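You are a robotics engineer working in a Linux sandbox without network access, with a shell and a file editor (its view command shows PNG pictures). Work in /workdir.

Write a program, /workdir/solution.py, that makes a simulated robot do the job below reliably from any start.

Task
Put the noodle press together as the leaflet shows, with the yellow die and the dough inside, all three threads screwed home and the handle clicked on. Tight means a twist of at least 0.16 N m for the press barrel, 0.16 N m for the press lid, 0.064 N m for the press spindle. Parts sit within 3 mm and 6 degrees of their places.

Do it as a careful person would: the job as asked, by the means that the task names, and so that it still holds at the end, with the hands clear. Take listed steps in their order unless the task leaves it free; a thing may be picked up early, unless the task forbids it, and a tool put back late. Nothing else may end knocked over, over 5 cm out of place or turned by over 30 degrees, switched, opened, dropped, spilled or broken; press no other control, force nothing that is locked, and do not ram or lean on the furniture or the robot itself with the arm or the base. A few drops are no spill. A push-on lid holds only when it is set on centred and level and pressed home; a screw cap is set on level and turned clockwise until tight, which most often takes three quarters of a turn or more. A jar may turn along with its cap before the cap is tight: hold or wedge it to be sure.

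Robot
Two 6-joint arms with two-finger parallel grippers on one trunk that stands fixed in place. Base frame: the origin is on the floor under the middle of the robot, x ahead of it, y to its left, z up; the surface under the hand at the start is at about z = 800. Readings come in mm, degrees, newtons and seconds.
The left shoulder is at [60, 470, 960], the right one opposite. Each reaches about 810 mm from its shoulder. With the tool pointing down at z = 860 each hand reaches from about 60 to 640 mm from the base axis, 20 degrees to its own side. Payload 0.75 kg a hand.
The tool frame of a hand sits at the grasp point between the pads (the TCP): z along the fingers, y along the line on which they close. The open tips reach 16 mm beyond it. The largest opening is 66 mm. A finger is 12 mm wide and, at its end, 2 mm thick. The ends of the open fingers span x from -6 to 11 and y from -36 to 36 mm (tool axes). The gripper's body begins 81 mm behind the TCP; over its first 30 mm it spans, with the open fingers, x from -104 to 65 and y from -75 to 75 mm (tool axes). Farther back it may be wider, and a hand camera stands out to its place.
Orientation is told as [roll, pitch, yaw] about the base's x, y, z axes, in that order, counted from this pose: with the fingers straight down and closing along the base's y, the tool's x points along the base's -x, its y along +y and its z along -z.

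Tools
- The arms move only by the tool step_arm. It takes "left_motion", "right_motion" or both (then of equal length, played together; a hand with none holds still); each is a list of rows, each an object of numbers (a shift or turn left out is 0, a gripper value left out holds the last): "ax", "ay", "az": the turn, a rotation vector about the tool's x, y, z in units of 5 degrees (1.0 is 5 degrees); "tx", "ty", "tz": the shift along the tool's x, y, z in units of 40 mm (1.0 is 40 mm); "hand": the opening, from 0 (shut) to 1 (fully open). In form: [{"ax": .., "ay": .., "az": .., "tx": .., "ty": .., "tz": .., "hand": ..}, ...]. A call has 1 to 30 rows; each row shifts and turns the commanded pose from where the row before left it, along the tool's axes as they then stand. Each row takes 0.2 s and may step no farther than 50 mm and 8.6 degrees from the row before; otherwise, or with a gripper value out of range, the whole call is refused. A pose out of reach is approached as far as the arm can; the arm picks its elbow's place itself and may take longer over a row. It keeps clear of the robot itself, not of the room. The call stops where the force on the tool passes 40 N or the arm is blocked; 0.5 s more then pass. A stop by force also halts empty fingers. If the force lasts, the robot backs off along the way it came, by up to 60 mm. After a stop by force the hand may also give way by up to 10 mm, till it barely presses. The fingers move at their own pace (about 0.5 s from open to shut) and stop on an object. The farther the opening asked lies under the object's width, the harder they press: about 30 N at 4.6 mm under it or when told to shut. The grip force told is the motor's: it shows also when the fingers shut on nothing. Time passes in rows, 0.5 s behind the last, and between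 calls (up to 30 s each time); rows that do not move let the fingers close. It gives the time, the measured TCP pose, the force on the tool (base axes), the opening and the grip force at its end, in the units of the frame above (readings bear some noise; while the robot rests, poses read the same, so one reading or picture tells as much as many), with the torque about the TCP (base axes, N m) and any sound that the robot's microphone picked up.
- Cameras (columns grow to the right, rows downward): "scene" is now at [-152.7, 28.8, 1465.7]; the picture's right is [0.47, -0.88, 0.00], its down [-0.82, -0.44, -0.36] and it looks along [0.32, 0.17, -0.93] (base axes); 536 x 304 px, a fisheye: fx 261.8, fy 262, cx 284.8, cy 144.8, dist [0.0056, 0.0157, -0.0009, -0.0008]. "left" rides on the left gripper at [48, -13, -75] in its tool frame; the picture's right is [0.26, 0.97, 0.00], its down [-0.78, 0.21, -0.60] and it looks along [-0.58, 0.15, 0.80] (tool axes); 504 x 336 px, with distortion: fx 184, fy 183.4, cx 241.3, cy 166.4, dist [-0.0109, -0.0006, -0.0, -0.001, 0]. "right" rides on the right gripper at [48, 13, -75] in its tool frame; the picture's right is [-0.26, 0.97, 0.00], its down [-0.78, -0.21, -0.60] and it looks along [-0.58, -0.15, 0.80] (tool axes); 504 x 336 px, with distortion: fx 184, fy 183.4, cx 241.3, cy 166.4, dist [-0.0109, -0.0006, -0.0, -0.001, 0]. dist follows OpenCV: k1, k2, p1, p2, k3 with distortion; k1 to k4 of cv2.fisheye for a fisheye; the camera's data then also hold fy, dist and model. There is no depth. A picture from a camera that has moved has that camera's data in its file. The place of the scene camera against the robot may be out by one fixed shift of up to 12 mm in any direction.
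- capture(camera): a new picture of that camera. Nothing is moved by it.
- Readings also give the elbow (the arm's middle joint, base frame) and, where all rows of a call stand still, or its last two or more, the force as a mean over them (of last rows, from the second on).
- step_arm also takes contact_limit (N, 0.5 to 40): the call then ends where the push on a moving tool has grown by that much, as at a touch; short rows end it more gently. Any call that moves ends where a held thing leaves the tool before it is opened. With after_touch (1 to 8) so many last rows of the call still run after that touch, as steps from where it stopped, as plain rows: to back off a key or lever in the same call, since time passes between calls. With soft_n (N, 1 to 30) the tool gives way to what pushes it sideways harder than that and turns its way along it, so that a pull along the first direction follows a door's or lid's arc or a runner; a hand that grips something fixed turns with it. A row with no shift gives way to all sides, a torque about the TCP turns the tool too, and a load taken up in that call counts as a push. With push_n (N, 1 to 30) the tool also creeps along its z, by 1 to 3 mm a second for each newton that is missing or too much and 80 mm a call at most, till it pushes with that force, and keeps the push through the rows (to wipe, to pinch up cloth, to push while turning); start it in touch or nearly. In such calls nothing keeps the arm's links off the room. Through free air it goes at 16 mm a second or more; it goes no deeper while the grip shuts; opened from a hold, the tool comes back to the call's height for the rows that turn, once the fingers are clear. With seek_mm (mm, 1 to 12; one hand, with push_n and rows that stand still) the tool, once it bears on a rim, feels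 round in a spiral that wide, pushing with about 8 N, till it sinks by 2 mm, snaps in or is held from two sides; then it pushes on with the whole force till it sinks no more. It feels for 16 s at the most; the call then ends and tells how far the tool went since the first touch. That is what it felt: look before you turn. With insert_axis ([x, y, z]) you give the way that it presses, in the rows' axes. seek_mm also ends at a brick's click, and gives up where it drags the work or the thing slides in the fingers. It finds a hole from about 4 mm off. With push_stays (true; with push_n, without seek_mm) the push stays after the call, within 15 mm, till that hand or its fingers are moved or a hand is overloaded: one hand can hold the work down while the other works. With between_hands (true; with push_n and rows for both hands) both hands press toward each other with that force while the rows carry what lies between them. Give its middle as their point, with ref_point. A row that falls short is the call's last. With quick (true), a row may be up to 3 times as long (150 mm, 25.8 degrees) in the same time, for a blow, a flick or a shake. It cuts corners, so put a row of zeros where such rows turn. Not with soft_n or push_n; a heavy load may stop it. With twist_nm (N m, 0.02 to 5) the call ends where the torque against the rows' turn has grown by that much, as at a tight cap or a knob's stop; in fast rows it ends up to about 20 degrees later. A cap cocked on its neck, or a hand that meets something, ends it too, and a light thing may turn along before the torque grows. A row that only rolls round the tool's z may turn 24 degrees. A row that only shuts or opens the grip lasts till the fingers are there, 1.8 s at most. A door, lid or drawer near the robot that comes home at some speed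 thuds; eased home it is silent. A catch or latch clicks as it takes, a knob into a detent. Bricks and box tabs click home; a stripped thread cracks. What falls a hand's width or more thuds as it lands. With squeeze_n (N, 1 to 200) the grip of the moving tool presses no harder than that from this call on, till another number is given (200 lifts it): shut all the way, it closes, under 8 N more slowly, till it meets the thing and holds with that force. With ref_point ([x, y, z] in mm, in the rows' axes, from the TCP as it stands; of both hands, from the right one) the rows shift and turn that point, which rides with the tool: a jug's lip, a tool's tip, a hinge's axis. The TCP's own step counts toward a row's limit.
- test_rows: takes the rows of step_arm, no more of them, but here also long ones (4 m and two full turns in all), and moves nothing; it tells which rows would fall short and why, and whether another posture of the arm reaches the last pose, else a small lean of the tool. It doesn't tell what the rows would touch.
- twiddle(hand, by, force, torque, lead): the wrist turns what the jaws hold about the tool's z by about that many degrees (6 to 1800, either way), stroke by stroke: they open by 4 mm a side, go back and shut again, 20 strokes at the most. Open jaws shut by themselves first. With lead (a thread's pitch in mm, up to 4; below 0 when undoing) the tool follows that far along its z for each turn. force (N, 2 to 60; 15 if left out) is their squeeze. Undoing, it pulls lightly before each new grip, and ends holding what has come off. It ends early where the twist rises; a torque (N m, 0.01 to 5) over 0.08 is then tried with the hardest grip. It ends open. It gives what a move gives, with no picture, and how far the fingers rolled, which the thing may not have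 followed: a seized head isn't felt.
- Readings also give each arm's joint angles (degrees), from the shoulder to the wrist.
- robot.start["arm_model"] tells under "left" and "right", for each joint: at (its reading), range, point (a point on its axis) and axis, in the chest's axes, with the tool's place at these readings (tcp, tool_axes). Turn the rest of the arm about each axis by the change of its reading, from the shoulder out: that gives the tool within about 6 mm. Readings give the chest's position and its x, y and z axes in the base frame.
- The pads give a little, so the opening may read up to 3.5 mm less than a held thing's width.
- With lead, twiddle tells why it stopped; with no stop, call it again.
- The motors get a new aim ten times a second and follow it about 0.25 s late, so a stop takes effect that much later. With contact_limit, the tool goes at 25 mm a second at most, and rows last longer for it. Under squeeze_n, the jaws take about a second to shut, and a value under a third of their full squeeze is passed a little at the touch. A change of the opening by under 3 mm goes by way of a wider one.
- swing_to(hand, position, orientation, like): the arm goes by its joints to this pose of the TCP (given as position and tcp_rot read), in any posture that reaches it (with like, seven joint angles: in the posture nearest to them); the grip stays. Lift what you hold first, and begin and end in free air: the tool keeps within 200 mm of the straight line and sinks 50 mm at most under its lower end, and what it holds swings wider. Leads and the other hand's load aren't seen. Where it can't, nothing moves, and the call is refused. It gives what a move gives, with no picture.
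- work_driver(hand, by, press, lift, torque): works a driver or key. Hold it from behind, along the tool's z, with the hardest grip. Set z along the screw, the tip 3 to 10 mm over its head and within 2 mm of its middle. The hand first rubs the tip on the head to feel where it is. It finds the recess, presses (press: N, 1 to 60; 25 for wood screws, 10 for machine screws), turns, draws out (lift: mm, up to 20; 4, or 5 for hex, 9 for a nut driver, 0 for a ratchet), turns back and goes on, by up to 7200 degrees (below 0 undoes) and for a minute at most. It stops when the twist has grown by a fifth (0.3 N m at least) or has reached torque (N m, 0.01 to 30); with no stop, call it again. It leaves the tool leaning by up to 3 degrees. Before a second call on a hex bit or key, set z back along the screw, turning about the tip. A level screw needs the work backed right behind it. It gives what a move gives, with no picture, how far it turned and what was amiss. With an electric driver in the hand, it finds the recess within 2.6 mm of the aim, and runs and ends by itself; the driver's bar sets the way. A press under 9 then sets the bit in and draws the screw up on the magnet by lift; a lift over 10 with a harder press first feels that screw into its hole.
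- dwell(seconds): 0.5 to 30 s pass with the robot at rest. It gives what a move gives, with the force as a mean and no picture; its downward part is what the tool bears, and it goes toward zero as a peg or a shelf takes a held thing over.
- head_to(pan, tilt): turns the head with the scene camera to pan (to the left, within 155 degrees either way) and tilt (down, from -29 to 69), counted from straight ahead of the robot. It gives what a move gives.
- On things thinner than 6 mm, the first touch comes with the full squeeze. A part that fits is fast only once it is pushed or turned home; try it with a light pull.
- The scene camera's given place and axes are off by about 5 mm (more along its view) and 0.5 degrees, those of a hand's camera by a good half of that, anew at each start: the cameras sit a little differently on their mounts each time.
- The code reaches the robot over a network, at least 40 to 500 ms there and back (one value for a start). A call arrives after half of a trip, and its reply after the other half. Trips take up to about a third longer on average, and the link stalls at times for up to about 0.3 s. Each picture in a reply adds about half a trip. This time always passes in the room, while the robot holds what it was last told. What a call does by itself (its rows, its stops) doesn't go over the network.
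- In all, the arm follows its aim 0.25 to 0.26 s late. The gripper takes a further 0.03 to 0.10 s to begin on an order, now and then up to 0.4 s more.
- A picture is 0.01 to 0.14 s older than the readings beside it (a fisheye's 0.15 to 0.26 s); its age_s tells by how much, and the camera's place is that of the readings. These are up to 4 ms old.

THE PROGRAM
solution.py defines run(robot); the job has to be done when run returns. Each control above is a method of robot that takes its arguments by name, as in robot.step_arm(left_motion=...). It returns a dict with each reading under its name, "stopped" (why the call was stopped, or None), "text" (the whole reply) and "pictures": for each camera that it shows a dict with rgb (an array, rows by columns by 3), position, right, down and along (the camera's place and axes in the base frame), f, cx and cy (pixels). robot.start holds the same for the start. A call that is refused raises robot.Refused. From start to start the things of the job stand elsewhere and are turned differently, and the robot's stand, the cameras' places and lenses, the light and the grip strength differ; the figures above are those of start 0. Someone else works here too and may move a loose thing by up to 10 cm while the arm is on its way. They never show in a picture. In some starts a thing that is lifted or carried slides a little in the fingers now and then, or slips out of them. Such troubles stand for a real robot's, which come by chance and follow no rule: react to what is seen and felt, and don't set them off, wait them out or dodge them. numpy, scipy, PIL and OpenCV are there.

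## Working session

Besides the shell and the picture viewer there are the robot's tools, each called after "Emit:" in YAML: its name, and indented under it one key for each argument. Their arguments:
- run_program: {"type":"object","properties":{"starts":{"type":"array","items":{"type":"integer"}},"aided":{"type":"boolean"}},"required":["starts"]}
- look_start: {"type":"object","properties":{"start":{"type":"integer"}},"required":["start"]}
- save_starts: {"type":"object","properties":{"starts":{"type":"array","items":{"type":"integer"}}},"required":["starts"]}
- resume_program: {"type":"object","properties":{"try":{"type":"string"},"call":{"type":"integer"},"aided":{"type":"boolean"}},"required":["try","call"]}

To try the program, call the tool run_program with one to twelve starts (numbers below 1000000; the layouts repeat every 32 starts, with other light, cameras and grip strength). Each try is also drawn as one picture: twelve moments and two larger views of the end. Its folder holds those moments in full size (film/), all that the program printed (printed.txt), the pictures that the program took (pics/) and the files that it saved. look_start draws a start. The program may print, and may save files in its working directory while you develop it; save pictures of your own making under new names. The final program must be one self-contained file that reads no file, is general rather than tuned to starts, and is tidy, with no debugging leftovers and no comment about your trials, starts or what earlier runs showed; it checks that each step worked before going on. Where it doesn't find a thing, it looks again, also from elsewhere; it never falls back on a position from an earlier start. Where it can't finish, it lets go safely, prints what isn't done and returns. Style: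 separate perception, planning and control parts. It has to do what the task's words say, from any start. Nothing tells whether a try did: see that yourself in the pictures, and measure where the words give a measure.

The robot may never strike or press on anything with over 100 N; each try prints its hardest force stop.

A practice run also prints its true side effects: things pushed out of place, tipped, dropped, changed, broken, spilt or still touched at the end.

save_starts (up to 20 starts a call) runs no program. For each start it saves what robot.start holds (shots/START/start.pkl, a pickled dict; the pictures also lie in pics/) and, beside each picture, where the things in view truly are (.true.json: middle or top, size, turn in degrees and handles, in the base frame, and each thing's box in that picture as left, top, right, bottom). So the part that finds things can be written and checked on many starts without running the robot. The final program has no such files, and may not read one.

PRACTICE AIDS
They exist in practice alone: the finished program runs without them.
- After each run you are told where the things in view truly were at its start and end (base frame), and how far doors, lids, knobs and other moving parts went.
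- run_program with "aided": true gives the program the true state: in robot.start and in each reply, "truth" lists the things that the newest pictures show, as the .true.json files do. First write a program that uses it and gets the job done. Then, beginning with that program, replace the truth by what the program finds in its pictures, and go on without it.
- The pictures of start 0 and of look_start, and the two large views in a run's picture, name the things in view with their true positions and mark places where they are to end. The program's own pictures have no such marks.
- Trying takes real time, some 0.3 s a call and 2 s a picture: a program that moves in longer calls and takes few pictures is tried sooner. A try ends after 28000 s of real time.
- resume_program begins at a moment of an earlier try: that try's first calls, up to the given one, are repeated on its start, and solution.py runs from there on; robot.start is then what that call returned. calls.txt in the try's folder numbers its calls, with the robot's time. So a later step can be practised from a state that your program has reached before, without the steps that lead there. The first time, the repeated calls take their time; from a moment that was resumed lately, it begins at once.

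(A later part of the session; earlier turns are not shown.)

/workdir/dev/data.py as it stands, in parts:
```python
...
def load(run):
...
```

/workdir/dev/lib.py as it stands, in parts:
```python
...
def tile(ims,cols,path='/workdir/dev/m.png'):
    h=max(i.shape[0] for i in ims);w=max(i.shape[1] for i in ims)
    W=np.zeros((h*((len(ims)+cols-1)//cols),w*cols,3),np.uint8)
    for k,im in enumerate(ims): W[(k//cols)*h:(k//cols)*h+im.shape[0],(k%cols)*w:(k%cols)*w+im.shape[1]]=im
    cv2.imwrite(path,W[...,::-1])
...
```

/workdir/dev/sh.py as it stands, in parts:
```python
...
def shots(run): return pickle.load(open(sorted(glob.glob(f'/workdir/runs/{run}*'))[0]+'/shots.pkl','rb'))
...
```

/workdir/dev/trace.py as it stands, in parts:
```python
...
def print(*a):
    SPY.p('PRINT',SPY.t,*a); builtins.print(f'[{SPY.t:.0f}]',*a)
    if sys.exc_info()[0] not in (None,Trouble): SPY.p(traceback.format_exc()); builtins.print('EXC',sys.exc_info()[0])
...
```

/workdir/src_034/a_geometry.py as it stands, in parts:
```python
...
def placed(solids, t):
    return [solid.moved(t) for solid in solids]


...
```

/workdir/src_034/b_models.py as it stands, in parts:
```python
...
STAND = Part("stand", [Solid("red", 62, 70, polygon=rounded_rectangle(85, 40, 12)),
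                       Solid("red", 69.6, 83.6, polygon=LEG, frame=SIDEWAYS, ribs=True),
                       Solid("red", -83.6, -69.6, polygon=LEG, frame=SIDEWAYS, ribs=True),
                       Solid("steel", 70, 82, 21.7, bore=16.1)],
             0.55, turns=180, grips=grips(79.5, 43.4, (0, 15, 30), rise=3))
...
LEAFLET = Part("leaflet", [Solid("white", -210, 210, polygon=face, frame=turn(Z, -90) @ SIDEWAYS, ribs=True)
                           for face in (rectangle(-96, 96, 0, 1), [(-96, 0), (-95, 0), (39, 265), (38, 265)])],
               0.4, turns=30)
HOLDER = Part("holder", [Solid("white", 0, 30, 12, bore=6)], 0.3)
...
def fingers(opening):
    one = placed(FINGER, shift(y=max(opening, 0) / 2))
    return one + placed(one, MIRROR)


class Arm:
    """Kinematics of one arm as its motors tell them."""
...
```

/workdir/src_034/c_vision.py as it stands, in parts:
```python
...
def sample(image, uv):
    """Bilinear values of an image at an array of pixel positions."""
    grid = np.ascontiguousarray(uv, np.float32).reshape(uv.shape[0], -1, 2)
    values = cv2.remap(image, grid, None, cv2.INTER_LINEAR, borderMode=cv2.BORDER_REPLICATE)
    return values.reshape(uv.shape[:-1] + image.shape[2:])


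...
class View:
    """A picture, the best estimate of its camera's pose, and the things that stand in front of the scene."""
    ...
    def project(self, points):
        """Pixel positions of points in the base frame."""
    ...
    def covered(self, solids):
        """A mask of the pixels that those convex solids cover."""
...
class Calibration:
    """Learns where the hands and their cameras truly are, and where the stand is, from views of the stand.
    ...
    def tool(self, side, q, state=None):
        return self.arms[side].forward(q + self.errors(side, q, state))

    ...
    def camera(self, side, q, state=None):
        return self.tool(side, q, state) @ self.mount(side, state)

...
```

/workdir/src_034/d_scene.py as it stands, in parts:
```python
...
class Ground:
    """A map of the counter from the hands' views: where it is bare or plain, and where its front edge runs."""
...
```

View /workdir/dev/m.png

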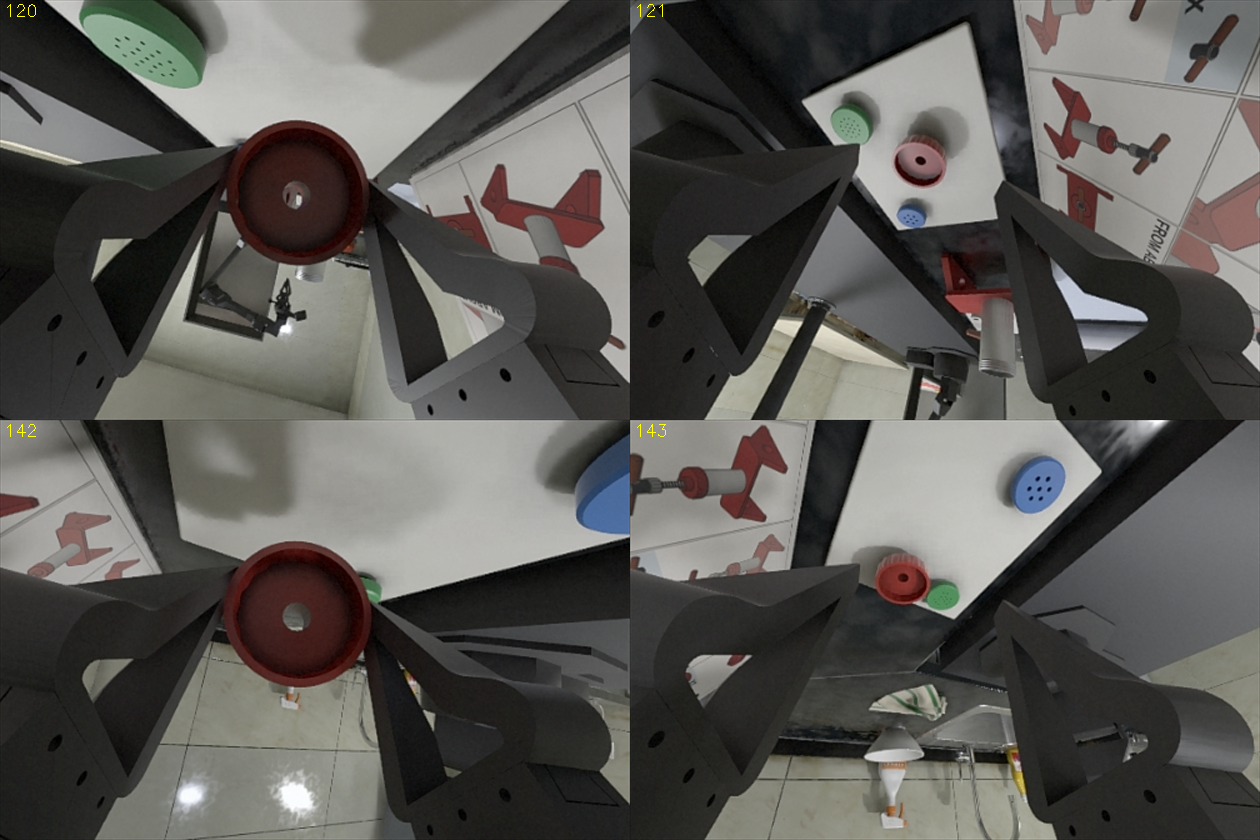

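```bash
cd /workdir && cat dev/t6.py | head -60; grep -n "^def \|^class " dev/lib.py; grep -n "^def \|^class \|    def " src/a_geometry.py src/c_vision.py | cut -c1-150
```

```text
from sh import *
def scene_of(run,i):
    d=sorted(glob.glob(f'/workdir/runs/{run}*'))[0]; S=shots(run); C=pickle.load(open(d+'/cal.pkl','rb'))
    arms={h:Arm(h,C['start']) for h in('left','right')}; cal=Calibration(arms,C['mounts']); cal.state=C['state']; s=S[i]
    cal.set_stand(s['stand'],1,1); sc=Scene(cal); P={**PART,'leaflet':LEAFLET,'holder':HOLDER}
    sc.places={P[n]:w for n,w in s['places'].items()}; sc.fitted={P[n]:w for n,w in s['fitted'].items()}; sc.fast=[P[n] for n in s['fast']]
    g=sc.ground=Ground.__new__(Ground); g.__dict__.update(C['ground']); g.edge=max(g.edge,192); g.bright[g.XS<g.edge+8]=0; g.__dict__.pop('rooms',0)
    if hasattr(g,'plains'): g.plain=g.plains>0
    if not hasattr(g,'plain'):
        k=next(i for i,s in enumerate(S) if 'die' in s.get('places',{}))
        vs=[View(s['pic'],cal.camera(s['cam'],s['q']),placed(fingers(s['opening']),cal.tool(s['cam'],s['q']))) for s in S[:k] if 'q' in s]
        sc.ground=Ground(vs,placed(STAND.solids,S[k]['stand'])+placed(LEAFLET.solids,S[k]['places']['leaflet']),S[k]['stand'])
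    return sc,Planner(sc,{h:Reach(h,cal) for h in arms}),S
def G(g): return 'none' if g is None else f"{g.side} w{g.grip.width} lean{tilt(g.grip.tool@DOWN):.0f} tool-tilt{tilt(g.tool@DOWN):.0f} hd{heading(g.tool[:3,2]):.0f}"
if __name__=='__main__':
    for r in('023_start12','023_start14','023_start17'):
        sc,pl,S=scene_of(r,21)
        for h in(STAND,BARREL):
            t=time.process_time(); p=pl.dragging(h); print(r,sc.stand[:2,3],pl.site_cost(sc.stand[:3,3]),p and (G(p[0]),p[1],pl.site_cost(sc.stand[:3,3]+p[1])),time.process_time()-t)
    sc,pl,S=scene_of('023_start13',84); t=time.process_time(); c,g=pl.relay(HANDLE); print(c,G(g),time.process_time()-t)
    c,w=pl.putting_down(g.side,HANDLE,g.grip.tool,24,pl.rests(HANDLE)); print(c,w[:3,3],tilt(w),heading(w[:3,0])); sc.places[HANDLE]=w; c,g=pl.direct(STEPS[-1]); print(c,G(g))
7:def draw(view,line,im=None,sc=2,col=(0,255,0)):
12:def tile(ims,cols,path='/workdir/dev/m.png'):
17:class Spy:
41:def tilted(hd,tl,sp=0): return turn(Z,hd)@turn(Y,-tl)@DOWN@turn(Z,sp)
42:def setup(robot):
52:def goto(robot,H,T,within=None):
58:def aim_at(c,R,far,lat=-15):
60:def see_stand(robot,H,solids=None,reach=36):
67:def snap(robot,H,tag=''):
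69:def calibrate(robot,cal,hands,sides=('left','right')):
79:def checkpoint(robot,name,cal,hands,**extra):
84:def restore(robot,name):
92:def runner(main):
98:def tr(robot,*names):
101:def wire(view,hulls,im,sc,col=(0,255,0)):
107:def big(view,sc=2,g=.7): return cv2.resize((255*(view.rgb/255.)**g).astype(np.uint8),None,fx=sc,fy=sc,interpolation=cv2.INTER_CUBIC)
109:def sview(s):
111:def grasp_pose(part,height,azimuth,lean=0):
115:def fit_part(robot,views,name,guess,spread=(20,20,20,8,8,1),sigmas=(4,3,2,2,1.5,1,1,.8),screens=()):
120:def in_hand(robot,H,name,held):
123:def tool_for(H,held,target,azimuth):
127:def at(robot,H,T): robot.p('at',offset(T,H.tool),'band',H.band)
128:def rel(robot,H,held,seat): robot.p('rel',(inv(seat)@H.tool@held)[:3,3],(inv(seat)@H.tool@held)[:3,2])
129:def orbit(robot,H,name,views,h=None):
133:def roll(robot,H,deg,step=12,**kw):
135:def glide(robot,H,goal,gaps=(10,3,0),**kw):
139:def regrip(robot,H,name,level,height,az,opening=66):
145:def twiddle(robot,H,name,**kw):
148:def pick(robot,H,name,height,az,opening,lift=70,views=((70,90),(70,0)),axis=Z,lean=0):
161:def hover(robot,H,name,held,level,az,gaps=(45,25,12),refit=True):
175:def set_on(robot,H,name,held,seat,az,depth,push=4,seek=True):
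src/a_geometry.py:24:def unit(v):
src/a_geometry.py:29:def norm(v):
src/a_geometry.py:33:def ramp(values, low, high):
src/a_geometry.py:37:def rot(vector):
src/a_geometry.py:42:def rotvec(matrix):
src/a_geometry.py:46:def pose(position=(0, 0, 0), rotation=None):
src/a_geometry.py:54:def shift(x=0.0, y=0.0, z=0.0):
src/a_geometry.py:58:def turn(axis, angle):
src/a_geometry.py:62:def inv(t):
src/a_geometry.py:66:def apply(t, points):
src/a_geometry.py:70:def nudge(t, step):
src/a_geometry.py:75:def offset(a, b):
src/a_geometry.py:81:def angle_between(a, b):
src/a_geometry.py:85:def swing(a, b):
src/a_geometry.py:93:def heading(v):
src/a_geometry.py:97:def wrap(angle, period=360.0):
src/a_geometry.py:101:def tilt(t):
src/a_geometry.py:105:def about(point, rotation):
src/a_geometry.py:110:class Solid:
src/a_geometry.py:113:    def __init__(self, colour, z0, z1, radius=0.0, bore=0.0, polygon=None, frame=None, ribs=False, fillet=0.0):
src/a_geometry.py:125:    def ball(self):
src/a_geometry.py:130:    def _loop(self, spacing, radius):
src/a_geometry.py:144:    def edges(self, eye, spacing):
src/a_geometry.py:179:    def entry(self, eye, points, margin=0.0, hollow=False):
src/a_geometry.py:202:    def distance(self, points):
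src/a_geometry.py:213:    def skin(self, spacing):
src/a_geometry.py:222:    def moved(self, t):
src/a_geometry.py:227:class Hull:
src/a_geometry.py:230:    def __init__(self, corners):
src/a_geometry.py:237:    def ball(self):
src/a_geometry.py:241:    def entry(self, eye, points, margin=0.0, hollow=False):
src/a_geometry.py:248:    def distance(self, points):
src/a_geometry.py:251:    def skin(self, spacing):
src/a_geometry.py:260:    def moved(self, t):
src/a_geometry.py:266:def box(x0, x1, y0, y1, z0, z1):
src/a_geometry.py:270:def placed(solids, t):
src/a_geometry.py:274:def rectangle(x0, x1, y0, y1):
src/a_geometry.py:278:def rounded_rectangle(half_x, half_y, corner):
src/c_vision.py:12:def blur(image, sigma):
src/c_vision.py:16:def sample(image, uv):
src/c_vision.py:23:def told_pose(picture):
src/c_vision.py:29:class View:
src/c_vision.py:32:    def __init__(self, picture, camera, screens=()):
src/c_vision.py:43:    def eye(self):
src/c_vision.py:46:    def move(self, camera):
src/c_vision.py:51:    def project(self, points):
src/c_vision.py:66:    def rays(self, uv):
src/c_vision.py:76:    def on_level(self, uv, height):
src/c_vision.py:80:    def shows(self, points, screens=()):
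src/c_vision.py:89:    def lab(self):
src/c_vision.py:93:    def colours(self):
src/c_vision.py:109:    def grain(self):
src/c_vision.py:112:    def covered(self, solids):
src/c_vision.py:123:def gradients(image):
src/c_vision.py:127:def edge_directions(lab, faint):
src/c_vision.py:134:def doubled(normals):
src/c_vision.py:139:class Outline:
src/c_vision.py:148:    def __len__(self):
src/c_vision.py:152:    def weights(self):
src/c_vision.py:157:def outline(view, solids, where, screens=(), pixels=3.0, whole=False):
src/c_vision.py:177:def find_edges(view, uv, normals, sigma):
src/c_vision.py:191:class Fit:
src/c_vision.py:199:    def merit(self):
src/c_vision.py:204:def agreement(view, solids, line, strict):
src/c_vision.py:221:def refine(views, solids, guess, spread=(30, 30, 30, 8, 8, 8), sigmas=(4, 3, 2, 1.5, 1, 1, 0.8), screens=(), slack=0.0,
src/c_vision.py:259:def likelihood(where):
src/c_vision.py:264:def search(view, part, centres, reach, screens=()):
src/c_vision.py:270:    def shrunk(image):
src/c_vision.py:274:    def small(uv):
src/c_vision.py:304:def distinct(part, fits, count, per_place):
src/c_vision.py:316:def examine(part, views, centre, reach, screens=(), slack=1.5, guesses=()):
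src/c_vision.py:318:    def fitted(where):
src/c_vision.py:321:    def merit(fit):
src/c_vision.py:332:def witnesses(part, where, views, screens, count=3):
src/c_vision.py:346:def thread_on_top(view, barrel, screens):
src/c_vision.py:366:def fit_mount(shots, nominal):
src/c_vision.py:393:def search_stand(view, solids, guess, reach):
src/c_vision.py:417:class Calibration:
src/c_vision.py:429:    def __init__(self, arms, mounts):
src/c_vision.py:434:    def errors(self, side, q, state=None):
src/c_vision.py:438:    def tool(self, side, q, state=None):
src/c_vision.py:441:    def mount(self, side, state=None):
src/c_vision.py:444:    def camera(self, side, q, state=None):
src/c_vision.py:447:    def joints(self, side, tool):
src/c_vision.py:452:    def stand(self, state=None):
src/c_vision.py:456:    def set_mount(self, side, step, information):
src/c_vision.py:463:    def set_stand(self, where, spread, turned):
src/c_vision.py:468:    def loosen_arm(self, side, share):
src/c_vision.py:472:    def loosen_stand(self, spread, turned):
src/c_vision.py:475:    def weighed(self, where, information):
src/c_vision.py:480:    def observe(self, side, q, seen, information):
src/c_vision.py:482:        def miss(state):
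```

```bash
cd /workdir && sed -n 110,126p src/a_geometry.py; sed -n 200,281p src/a_geometry.py; sed -n 12,122p src/c_vision.py; cat > dev/cl.py <<'E'
"""clutter maps"""
from t6 import *
def survey_of(run):
    d=sorted(glob.glob(f'/workdir/runs/{run}*'))[0]; S=shots(run); C=pickle.load(open(d+'/cal.pkl','rb'))
    arms={h:Arm(h,C['start']) for h in('left','right')}; cal=Calibration(arms,C['mounts']); cal.state=C['state']
    k=next(i for i,s in enumerate(S) if 'die' in s.get('places',{}))
    vs=[View(s['pic'],cal.camera(s['cam'],s['q']),placed(fingers(s['opening']),cal.tool(s['cam'],s['q']))) for s in S[3:k] if 'q' in s]
    P={**PART,'leaflet':LEAFLET,'holder':HOLDER}
    return vs,S[k]['stand'],{P[n]:w for n,w in S[k]['places'].items()},S
if __name__=='__main__':
    ims=[]
    for r in sys.argv[1:]:
        vs,stand,places,S=survey_of(r)
        g=Ground(vs,placed(STAND.solids,stand)+placed(LEAFLET.solids,places[LEAFLET]),stand)
        print(r,g.edge,places[LEAFLET][:3,3],len(vs))
        for z in (803,890):
            cells=g.cells.copy(); cells[...,2]=z; L=[]
            for v in vs:
                uv=v.project(cells); hid=(sample(v.covered(v.screens),uv)>0)|((uv<0)|(uv>v.size-1)).any(-1)|((cells-v.eye)@v.camera[:3,2]<20)
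                L.append(np.ma.array(sample(v.rgb.astype(np.float32),uv),mask=np.repeat(hid[...,None],3,2)))
            m=np.ma.median(np.ma.stack(L),0).filled(0) if z==803 else np.ma.min(np.ma.stack(L),0).filled(0)
            im=cv2.resize(np.uint8(m[::-1,::-1]),None,fx=2,fy=2)
            for x in range(200,780,100): cv2.putText(im,str(x),(0,int((g.XS[-1]-x)/2)),0,.35,(255,255,0),1)
            for y in range(-500,760,100): cv2.putText(im,str(y),(int((g.YS[-1]-y)/2),10),0,.35,(255,255,0),1)
            ims.append(im)
    tile(ims,2)
E
cd dev && OMP_NUM_THREADS=1 python3 cl.py 034_start136 034_start133 034_start142 034_start144
```

```text
class Solid:
    """A convex prism along its own z: a cylinder (with a bore and rounded rims, if any) or an extruded polygon."""

    def __init__(self, colour, z0, z1, radius=0.0, bore=0.0, polygon=None, frame=None, ribs=False, fillet=0.0):
        self.colour, self.z0, self.z1, self.radius, self.bore, self.fillet = colour, z0, z1, radius, bore, fillet
        self.frame = np.eye(4) if frame is None else frame
        self.to_own = inv(self.frame)
        self.ribs = ribs
        self.polygon = None if polygon is None else np.array(polygon, float)
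        if polygon is not None:
            self.sides = np.roll(self.polygon, -1, 0) - self.polygon
            self.normals = unit(self.sides[:, ::-1] * [1, -1])
            self.levels = (self.normals * self.polygon).sum(1)

    @cached_property
    def ball(self):
        """The middle and the radius of a sphere round the solid."""
        return np.where(near < far, near, np.inf)

    def distance(self, points):
        """Signed distance of the points from the solid (exact enough near it)."""
        own = apply(self.to_own, points)
        if self.polygon is None:
            radial = np.hypot(own[:, 0], own[:, 1])
            across = np.maximum(radial - self.radius, self.bore - radial if self.bore else -np.inf)
        else:
            across = (own[:, :2] @ self.normals.T - self.levels).max(1)
        along = np.maximum(own[:, 2] - self.z1, self.z0 - own[:, 2])
        return np.where((across > 0) & (along > 0), np.hypot(across, along), np.maximum(across, along))

    def skin(self, spacing):
        """Points on the side faces and the ends."""
        xy, _ = self._loop(spacing, self.radius)
        middle = xy.mean(0)
        heights = np.linspace(self.z0, self.z1, max(2, int((self.z1 - self.z0) / spacing) + 1))
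        layers = [np.c_[xy, np.full(len(xy), z)] for z in heights]
        layers += [np.c_[(xy[::2] + middle) / 2, np.full(len(xy[::2]), z)] for z in (self.z0, self.z1)]
        return apply(self.frame, np.vstack(layers))

    def moved(self, t):
        return Solid(self.colour, self.z0, self.z1, self.radius, self.bore, self.polygon, t @ self.frame, self.ribs,
                     self.fillet)


class Hull:
    """The convex hull of some points."""

    def __init__(self, corners):
        self.corners = np.array(corners, float)
        hull = ConvexHull(self.corners)
        self.faces = hull.simplices
        self.planes = np.unique(hull.equations.round(5), axis=0)

    @property
    def ball(self):
        middle = self.corners.mean(0)
        return middle, np.linalg.norm(self.corners - middle, axis=1).max()

    def entry(self, eye, points, margin=0.0, hollow=False):
        slope = (points - eye) @ self.planes[:, :3].T
        slope[np.abs(slope) < 1e-9] = 1e-9
        cross = (margin - self.planes @ np.r_[eye, 1]) / slope
        near = np.where(slope < 0, cross, 0).max(1).clip(0)
        return np.where(near < np.where(slope > 0, cross, np.inf).min(1), near, np.inf)

    def distance(self, points):
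        return (points @ self.planes[:, :3].T + self.planes[:, 3]).max(1)

    def skin(self, spacing):
        points = [self.corners]
        for face in self.corners[self.faces]:
            count = int(np.ceil(np.linalg.norm(face - np.roll(face, 1, 0), axis=1).max() / spacing))
            shares = [(i, j, count - i - j) for i in range(count + 1) for j in range(count + 1 - i)]
            points.append(np.array(shares) / count @ face)
        points = np.vstack(points)
        return points[np.sort(np.unique(np.round(points / spacing), axis=0, return_index=True)[1])]

    def moved(self, t):
        other = copy(self)
        other.corners, other.planes = apply(t, self.corners), self.planes @ inv(t)
        return other


def box(x0, x1, y0, y1, z0, z1):
    return Hull([(x, y, z) for x in (x0, x1) for y in (y0, y1) for z in (z0, z1)])


def placed(solids, t):
    return [solid.moved(t) for solid in solids]


def rectangle(x0, x1, y0, y1):
    return [(x0, y0), (x1, y0), (x1, y1), (x0, y1)]


def rounded_rectangle(half_x, half_y, corner):
    return [((half_x - corner) * sx + corner * np.cos(a), (half_y - corner) * sy + corner * np.sin(a))
            for k, (sx, sy) in enumerate([(1, 1), (-1, 1), (-1, -1), (1, -1)])
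            for a in np.radians(90 * k + np.array([0, 30, 60, 90]))]
def blur(image, sigma):
    return cv2.GaussianBlur(image, (0, 0), sigma)


def sample(image, uv):
    """Bilinear values of an image at an array of pixel positions."""
    grid = np.ascontiguousarray(uv, np.float32).reshape(uv.shape[0], -1, 2)
    values = cv2.remap(image, grid, None, cv2.INTER_LINEAR, borderMode=cv2.BORDER_REPLICATE)
    return values.reshape(uv.shape[:-1] + image.shape[2:])


def told_pose(picture):
    """The camera's pose as the robot tells it."""
    u, _, v = np.linalg.svd(np.array([picture["right"], picture["down"], picture["along"]]).T)
    return pose(picture["position"], u @ v)


class View:
    """A picture, the best estimate of its camera's pose, and the things that stand in front of the scene."""

    def __init__(self, picture, camera, screens=()):
        self.rgb = picture["rgb"]
        self.size = np.array(self.rgb.shape[1::-1])
        self.focal = np.array([picture["f"], picture.get("fy", picture["f"])])
        self.centre = np.array([picture["cx"], picture["cy"]])
        self.dist = np.array(picture["dist"], float)
        self.fisheye = picture["model"] == "fisheye"
        self.camera = camera
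        self.screens = list(screens)

    @property
    def eye(self):
        return self.camera[:3, 3]

    def move(self, camera):
        """Corrects the camera's pose; what rides with the camera goes along."""
        self.screens = placed(self.screens, camera @ inv(self.camera))
        self.camera = camera

    def project(self, points):
        """Pixel positions of points in the base frame."""
        own = (np.asarray(points, float) - self.eye) @ self.camera[:3, :3]
        k = self.dist
        if self.fisheye:
            across = np.maximum(np.hypot(own[..., 0], own[..., 1]), 1e-9)
            angle = np.arctan2(across, own[..., 2])
            bent = angle * np.polyval([k[3], k[2], k[1], k[0], 1], angle ** 2)
            return own[..., :2] * (bent / across)[..., None] * self.focal + self.centre
        x, y = np.moveaxis(np.clip(own[..., :2] / np.maximum(own[..., 2:], 1.0), -3, 3), -1, 0)
        square = x * x + y * y
        gain = 1 + square * (k[0] + square * (k[1] + square * k[4]))
        return np.stack([x * gain + 2 * k[2] * x * y + k[3] * (square + 2 * x * x),
                         y * gain + k[2] * (square + 2 * y * y) + 2 * k[3] * x * y], -1) * self.focal + self.centre

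    def rays(self, uv):
        """Directions in the base frame along which the pixels look."""
        flat = (np.asarray(uv, float) - self.centre) / self.focal
        radius = np.maximum(np.linalg.norm(flat, axis=-1, keepdims=True), 1e-9)
        straight = radius
        for _ in range(4):
            straight = radius / (1 + self.dist[0] * straight ** 2 + self.dist[1] * straight ** 4)
        angle = straight if self.fisheye else np.arctan(straight)
        return np.concatenate([flat / radius * np.sin(angle), np.cos(angle)], -1) @ self.camera[:3, :3].T

    def on_level(self, uv, height):
        rays = self.rays(uv)
        return self.eye + rays * (height - self.eye[2]) / np.minimum(rays[..., 2:], -1e-3)

    def shows(self, points, screens=()):
        """Which of the points are in the picture and not hidden."""
        uv = self.project(points)
        seen = ((points - self.eye) @ self.camera[:3, 2] > 15) & ((uv > 3) & (uv < self.size - 4)).all(1)
        for solid in self.screens + list(screens):
            seen &= solid.entry(self.eye, points, 0.8, hollow=True) > 1
        return seen

    @cached_property
    def lab(self):
        return blur(cv2.cvtColor(self.rgb.astype(np.float32) / 255, cv2.COLOR_RGB2Lab), 0.7)

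    @cached_property
    def colours(self):
        """For each colour of the models, how well each pixel matches it. Most of a picture is grey."""
        red, green, blue = np.moveaxis(np.log(blur(self.rgb.astype(np.float32), 0.8) + 2), 2, 0)
        redness, warmth, light = red - green, (red + green) / 2 - blue, np.exp((red + green + blue) / 3)
        redness, warmth, light = redness - np.median(redness), warmth - np.median(warmth), light / np.percentile(light, 97)
        grey = ramp(np.hypot(redness, 0.8 * (warmth + 0.04)), 0.25, 0.1)
        return {"yellow": ramp(warmth - 1.8 * np.abs(redness), 0.02, 0.25) * ramp(warmth, 0.25, 0.45) * ramp(redness, 0, 0.08),
                "red": ramp(redness, 0.25, 0.55) * ramp(warmth / np.maximum(redness, 0.1), 1.1, 0.8),
                "brown": ramp(redness, 0.12, 0.25) * ramp(redness, 0.9, 0.65) * ramp(warmth / np.maximum(redness, 0.1), 0.4, 0.65)
                * ramp(warmth / np.maximum(redness, 0.1), 2.0, 1.4),
                "beige": ramp(warmth + redness, 0.07, 0.15) * ramp(warmth + redness, 0.6, 0.4) * ramp(light, 0.2, 0.35),
                "white": ramp(np.hypot(redness, 0.8 * warmth), 0.35, 0.2) * ramp(light, 0.2, 0.4),
                "black": grey * (0.3 + 0.7 * ramp(light, 0.55, 0.3)) * ramp(warmth, 0.12, 0.02),
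                "steel": (0.4 + 0.6 * grey) * (0.4 + 0.6 * ramp(light, 0.95, 0.75)) * (0.5 + 0.5 * ramp(light, 0.12, 0.25))}

    @cached_property
    def grain(self):
        return edge_directions(self.lab, 2.0)

    def covered(self, solids):
        """A mask of the pixels that those convex solids cover."""
        mask = np.zeros(self.rgb.shape[:2], np.float32)
        for solid in solids:
            points = solid.skin(12)
            points = points[(points - self.eye) @ self.camera[:3, 2] > 3]
            if len(points) > 2:
                cv2.fillConvexPoly(mask, cv2.convexHull(self.project(points).round().astype(np.int32)), 1.0)
        return mask


034_start136 192.0 [524.98 425.19 824.36] 18
034_start133 352.0 [689.84 520.67 810.84] 18
034_start142 340.0 [674.23 445.94 803.41] 18
034_start144 192.0 [542.71 549.38 802.87] 18
```

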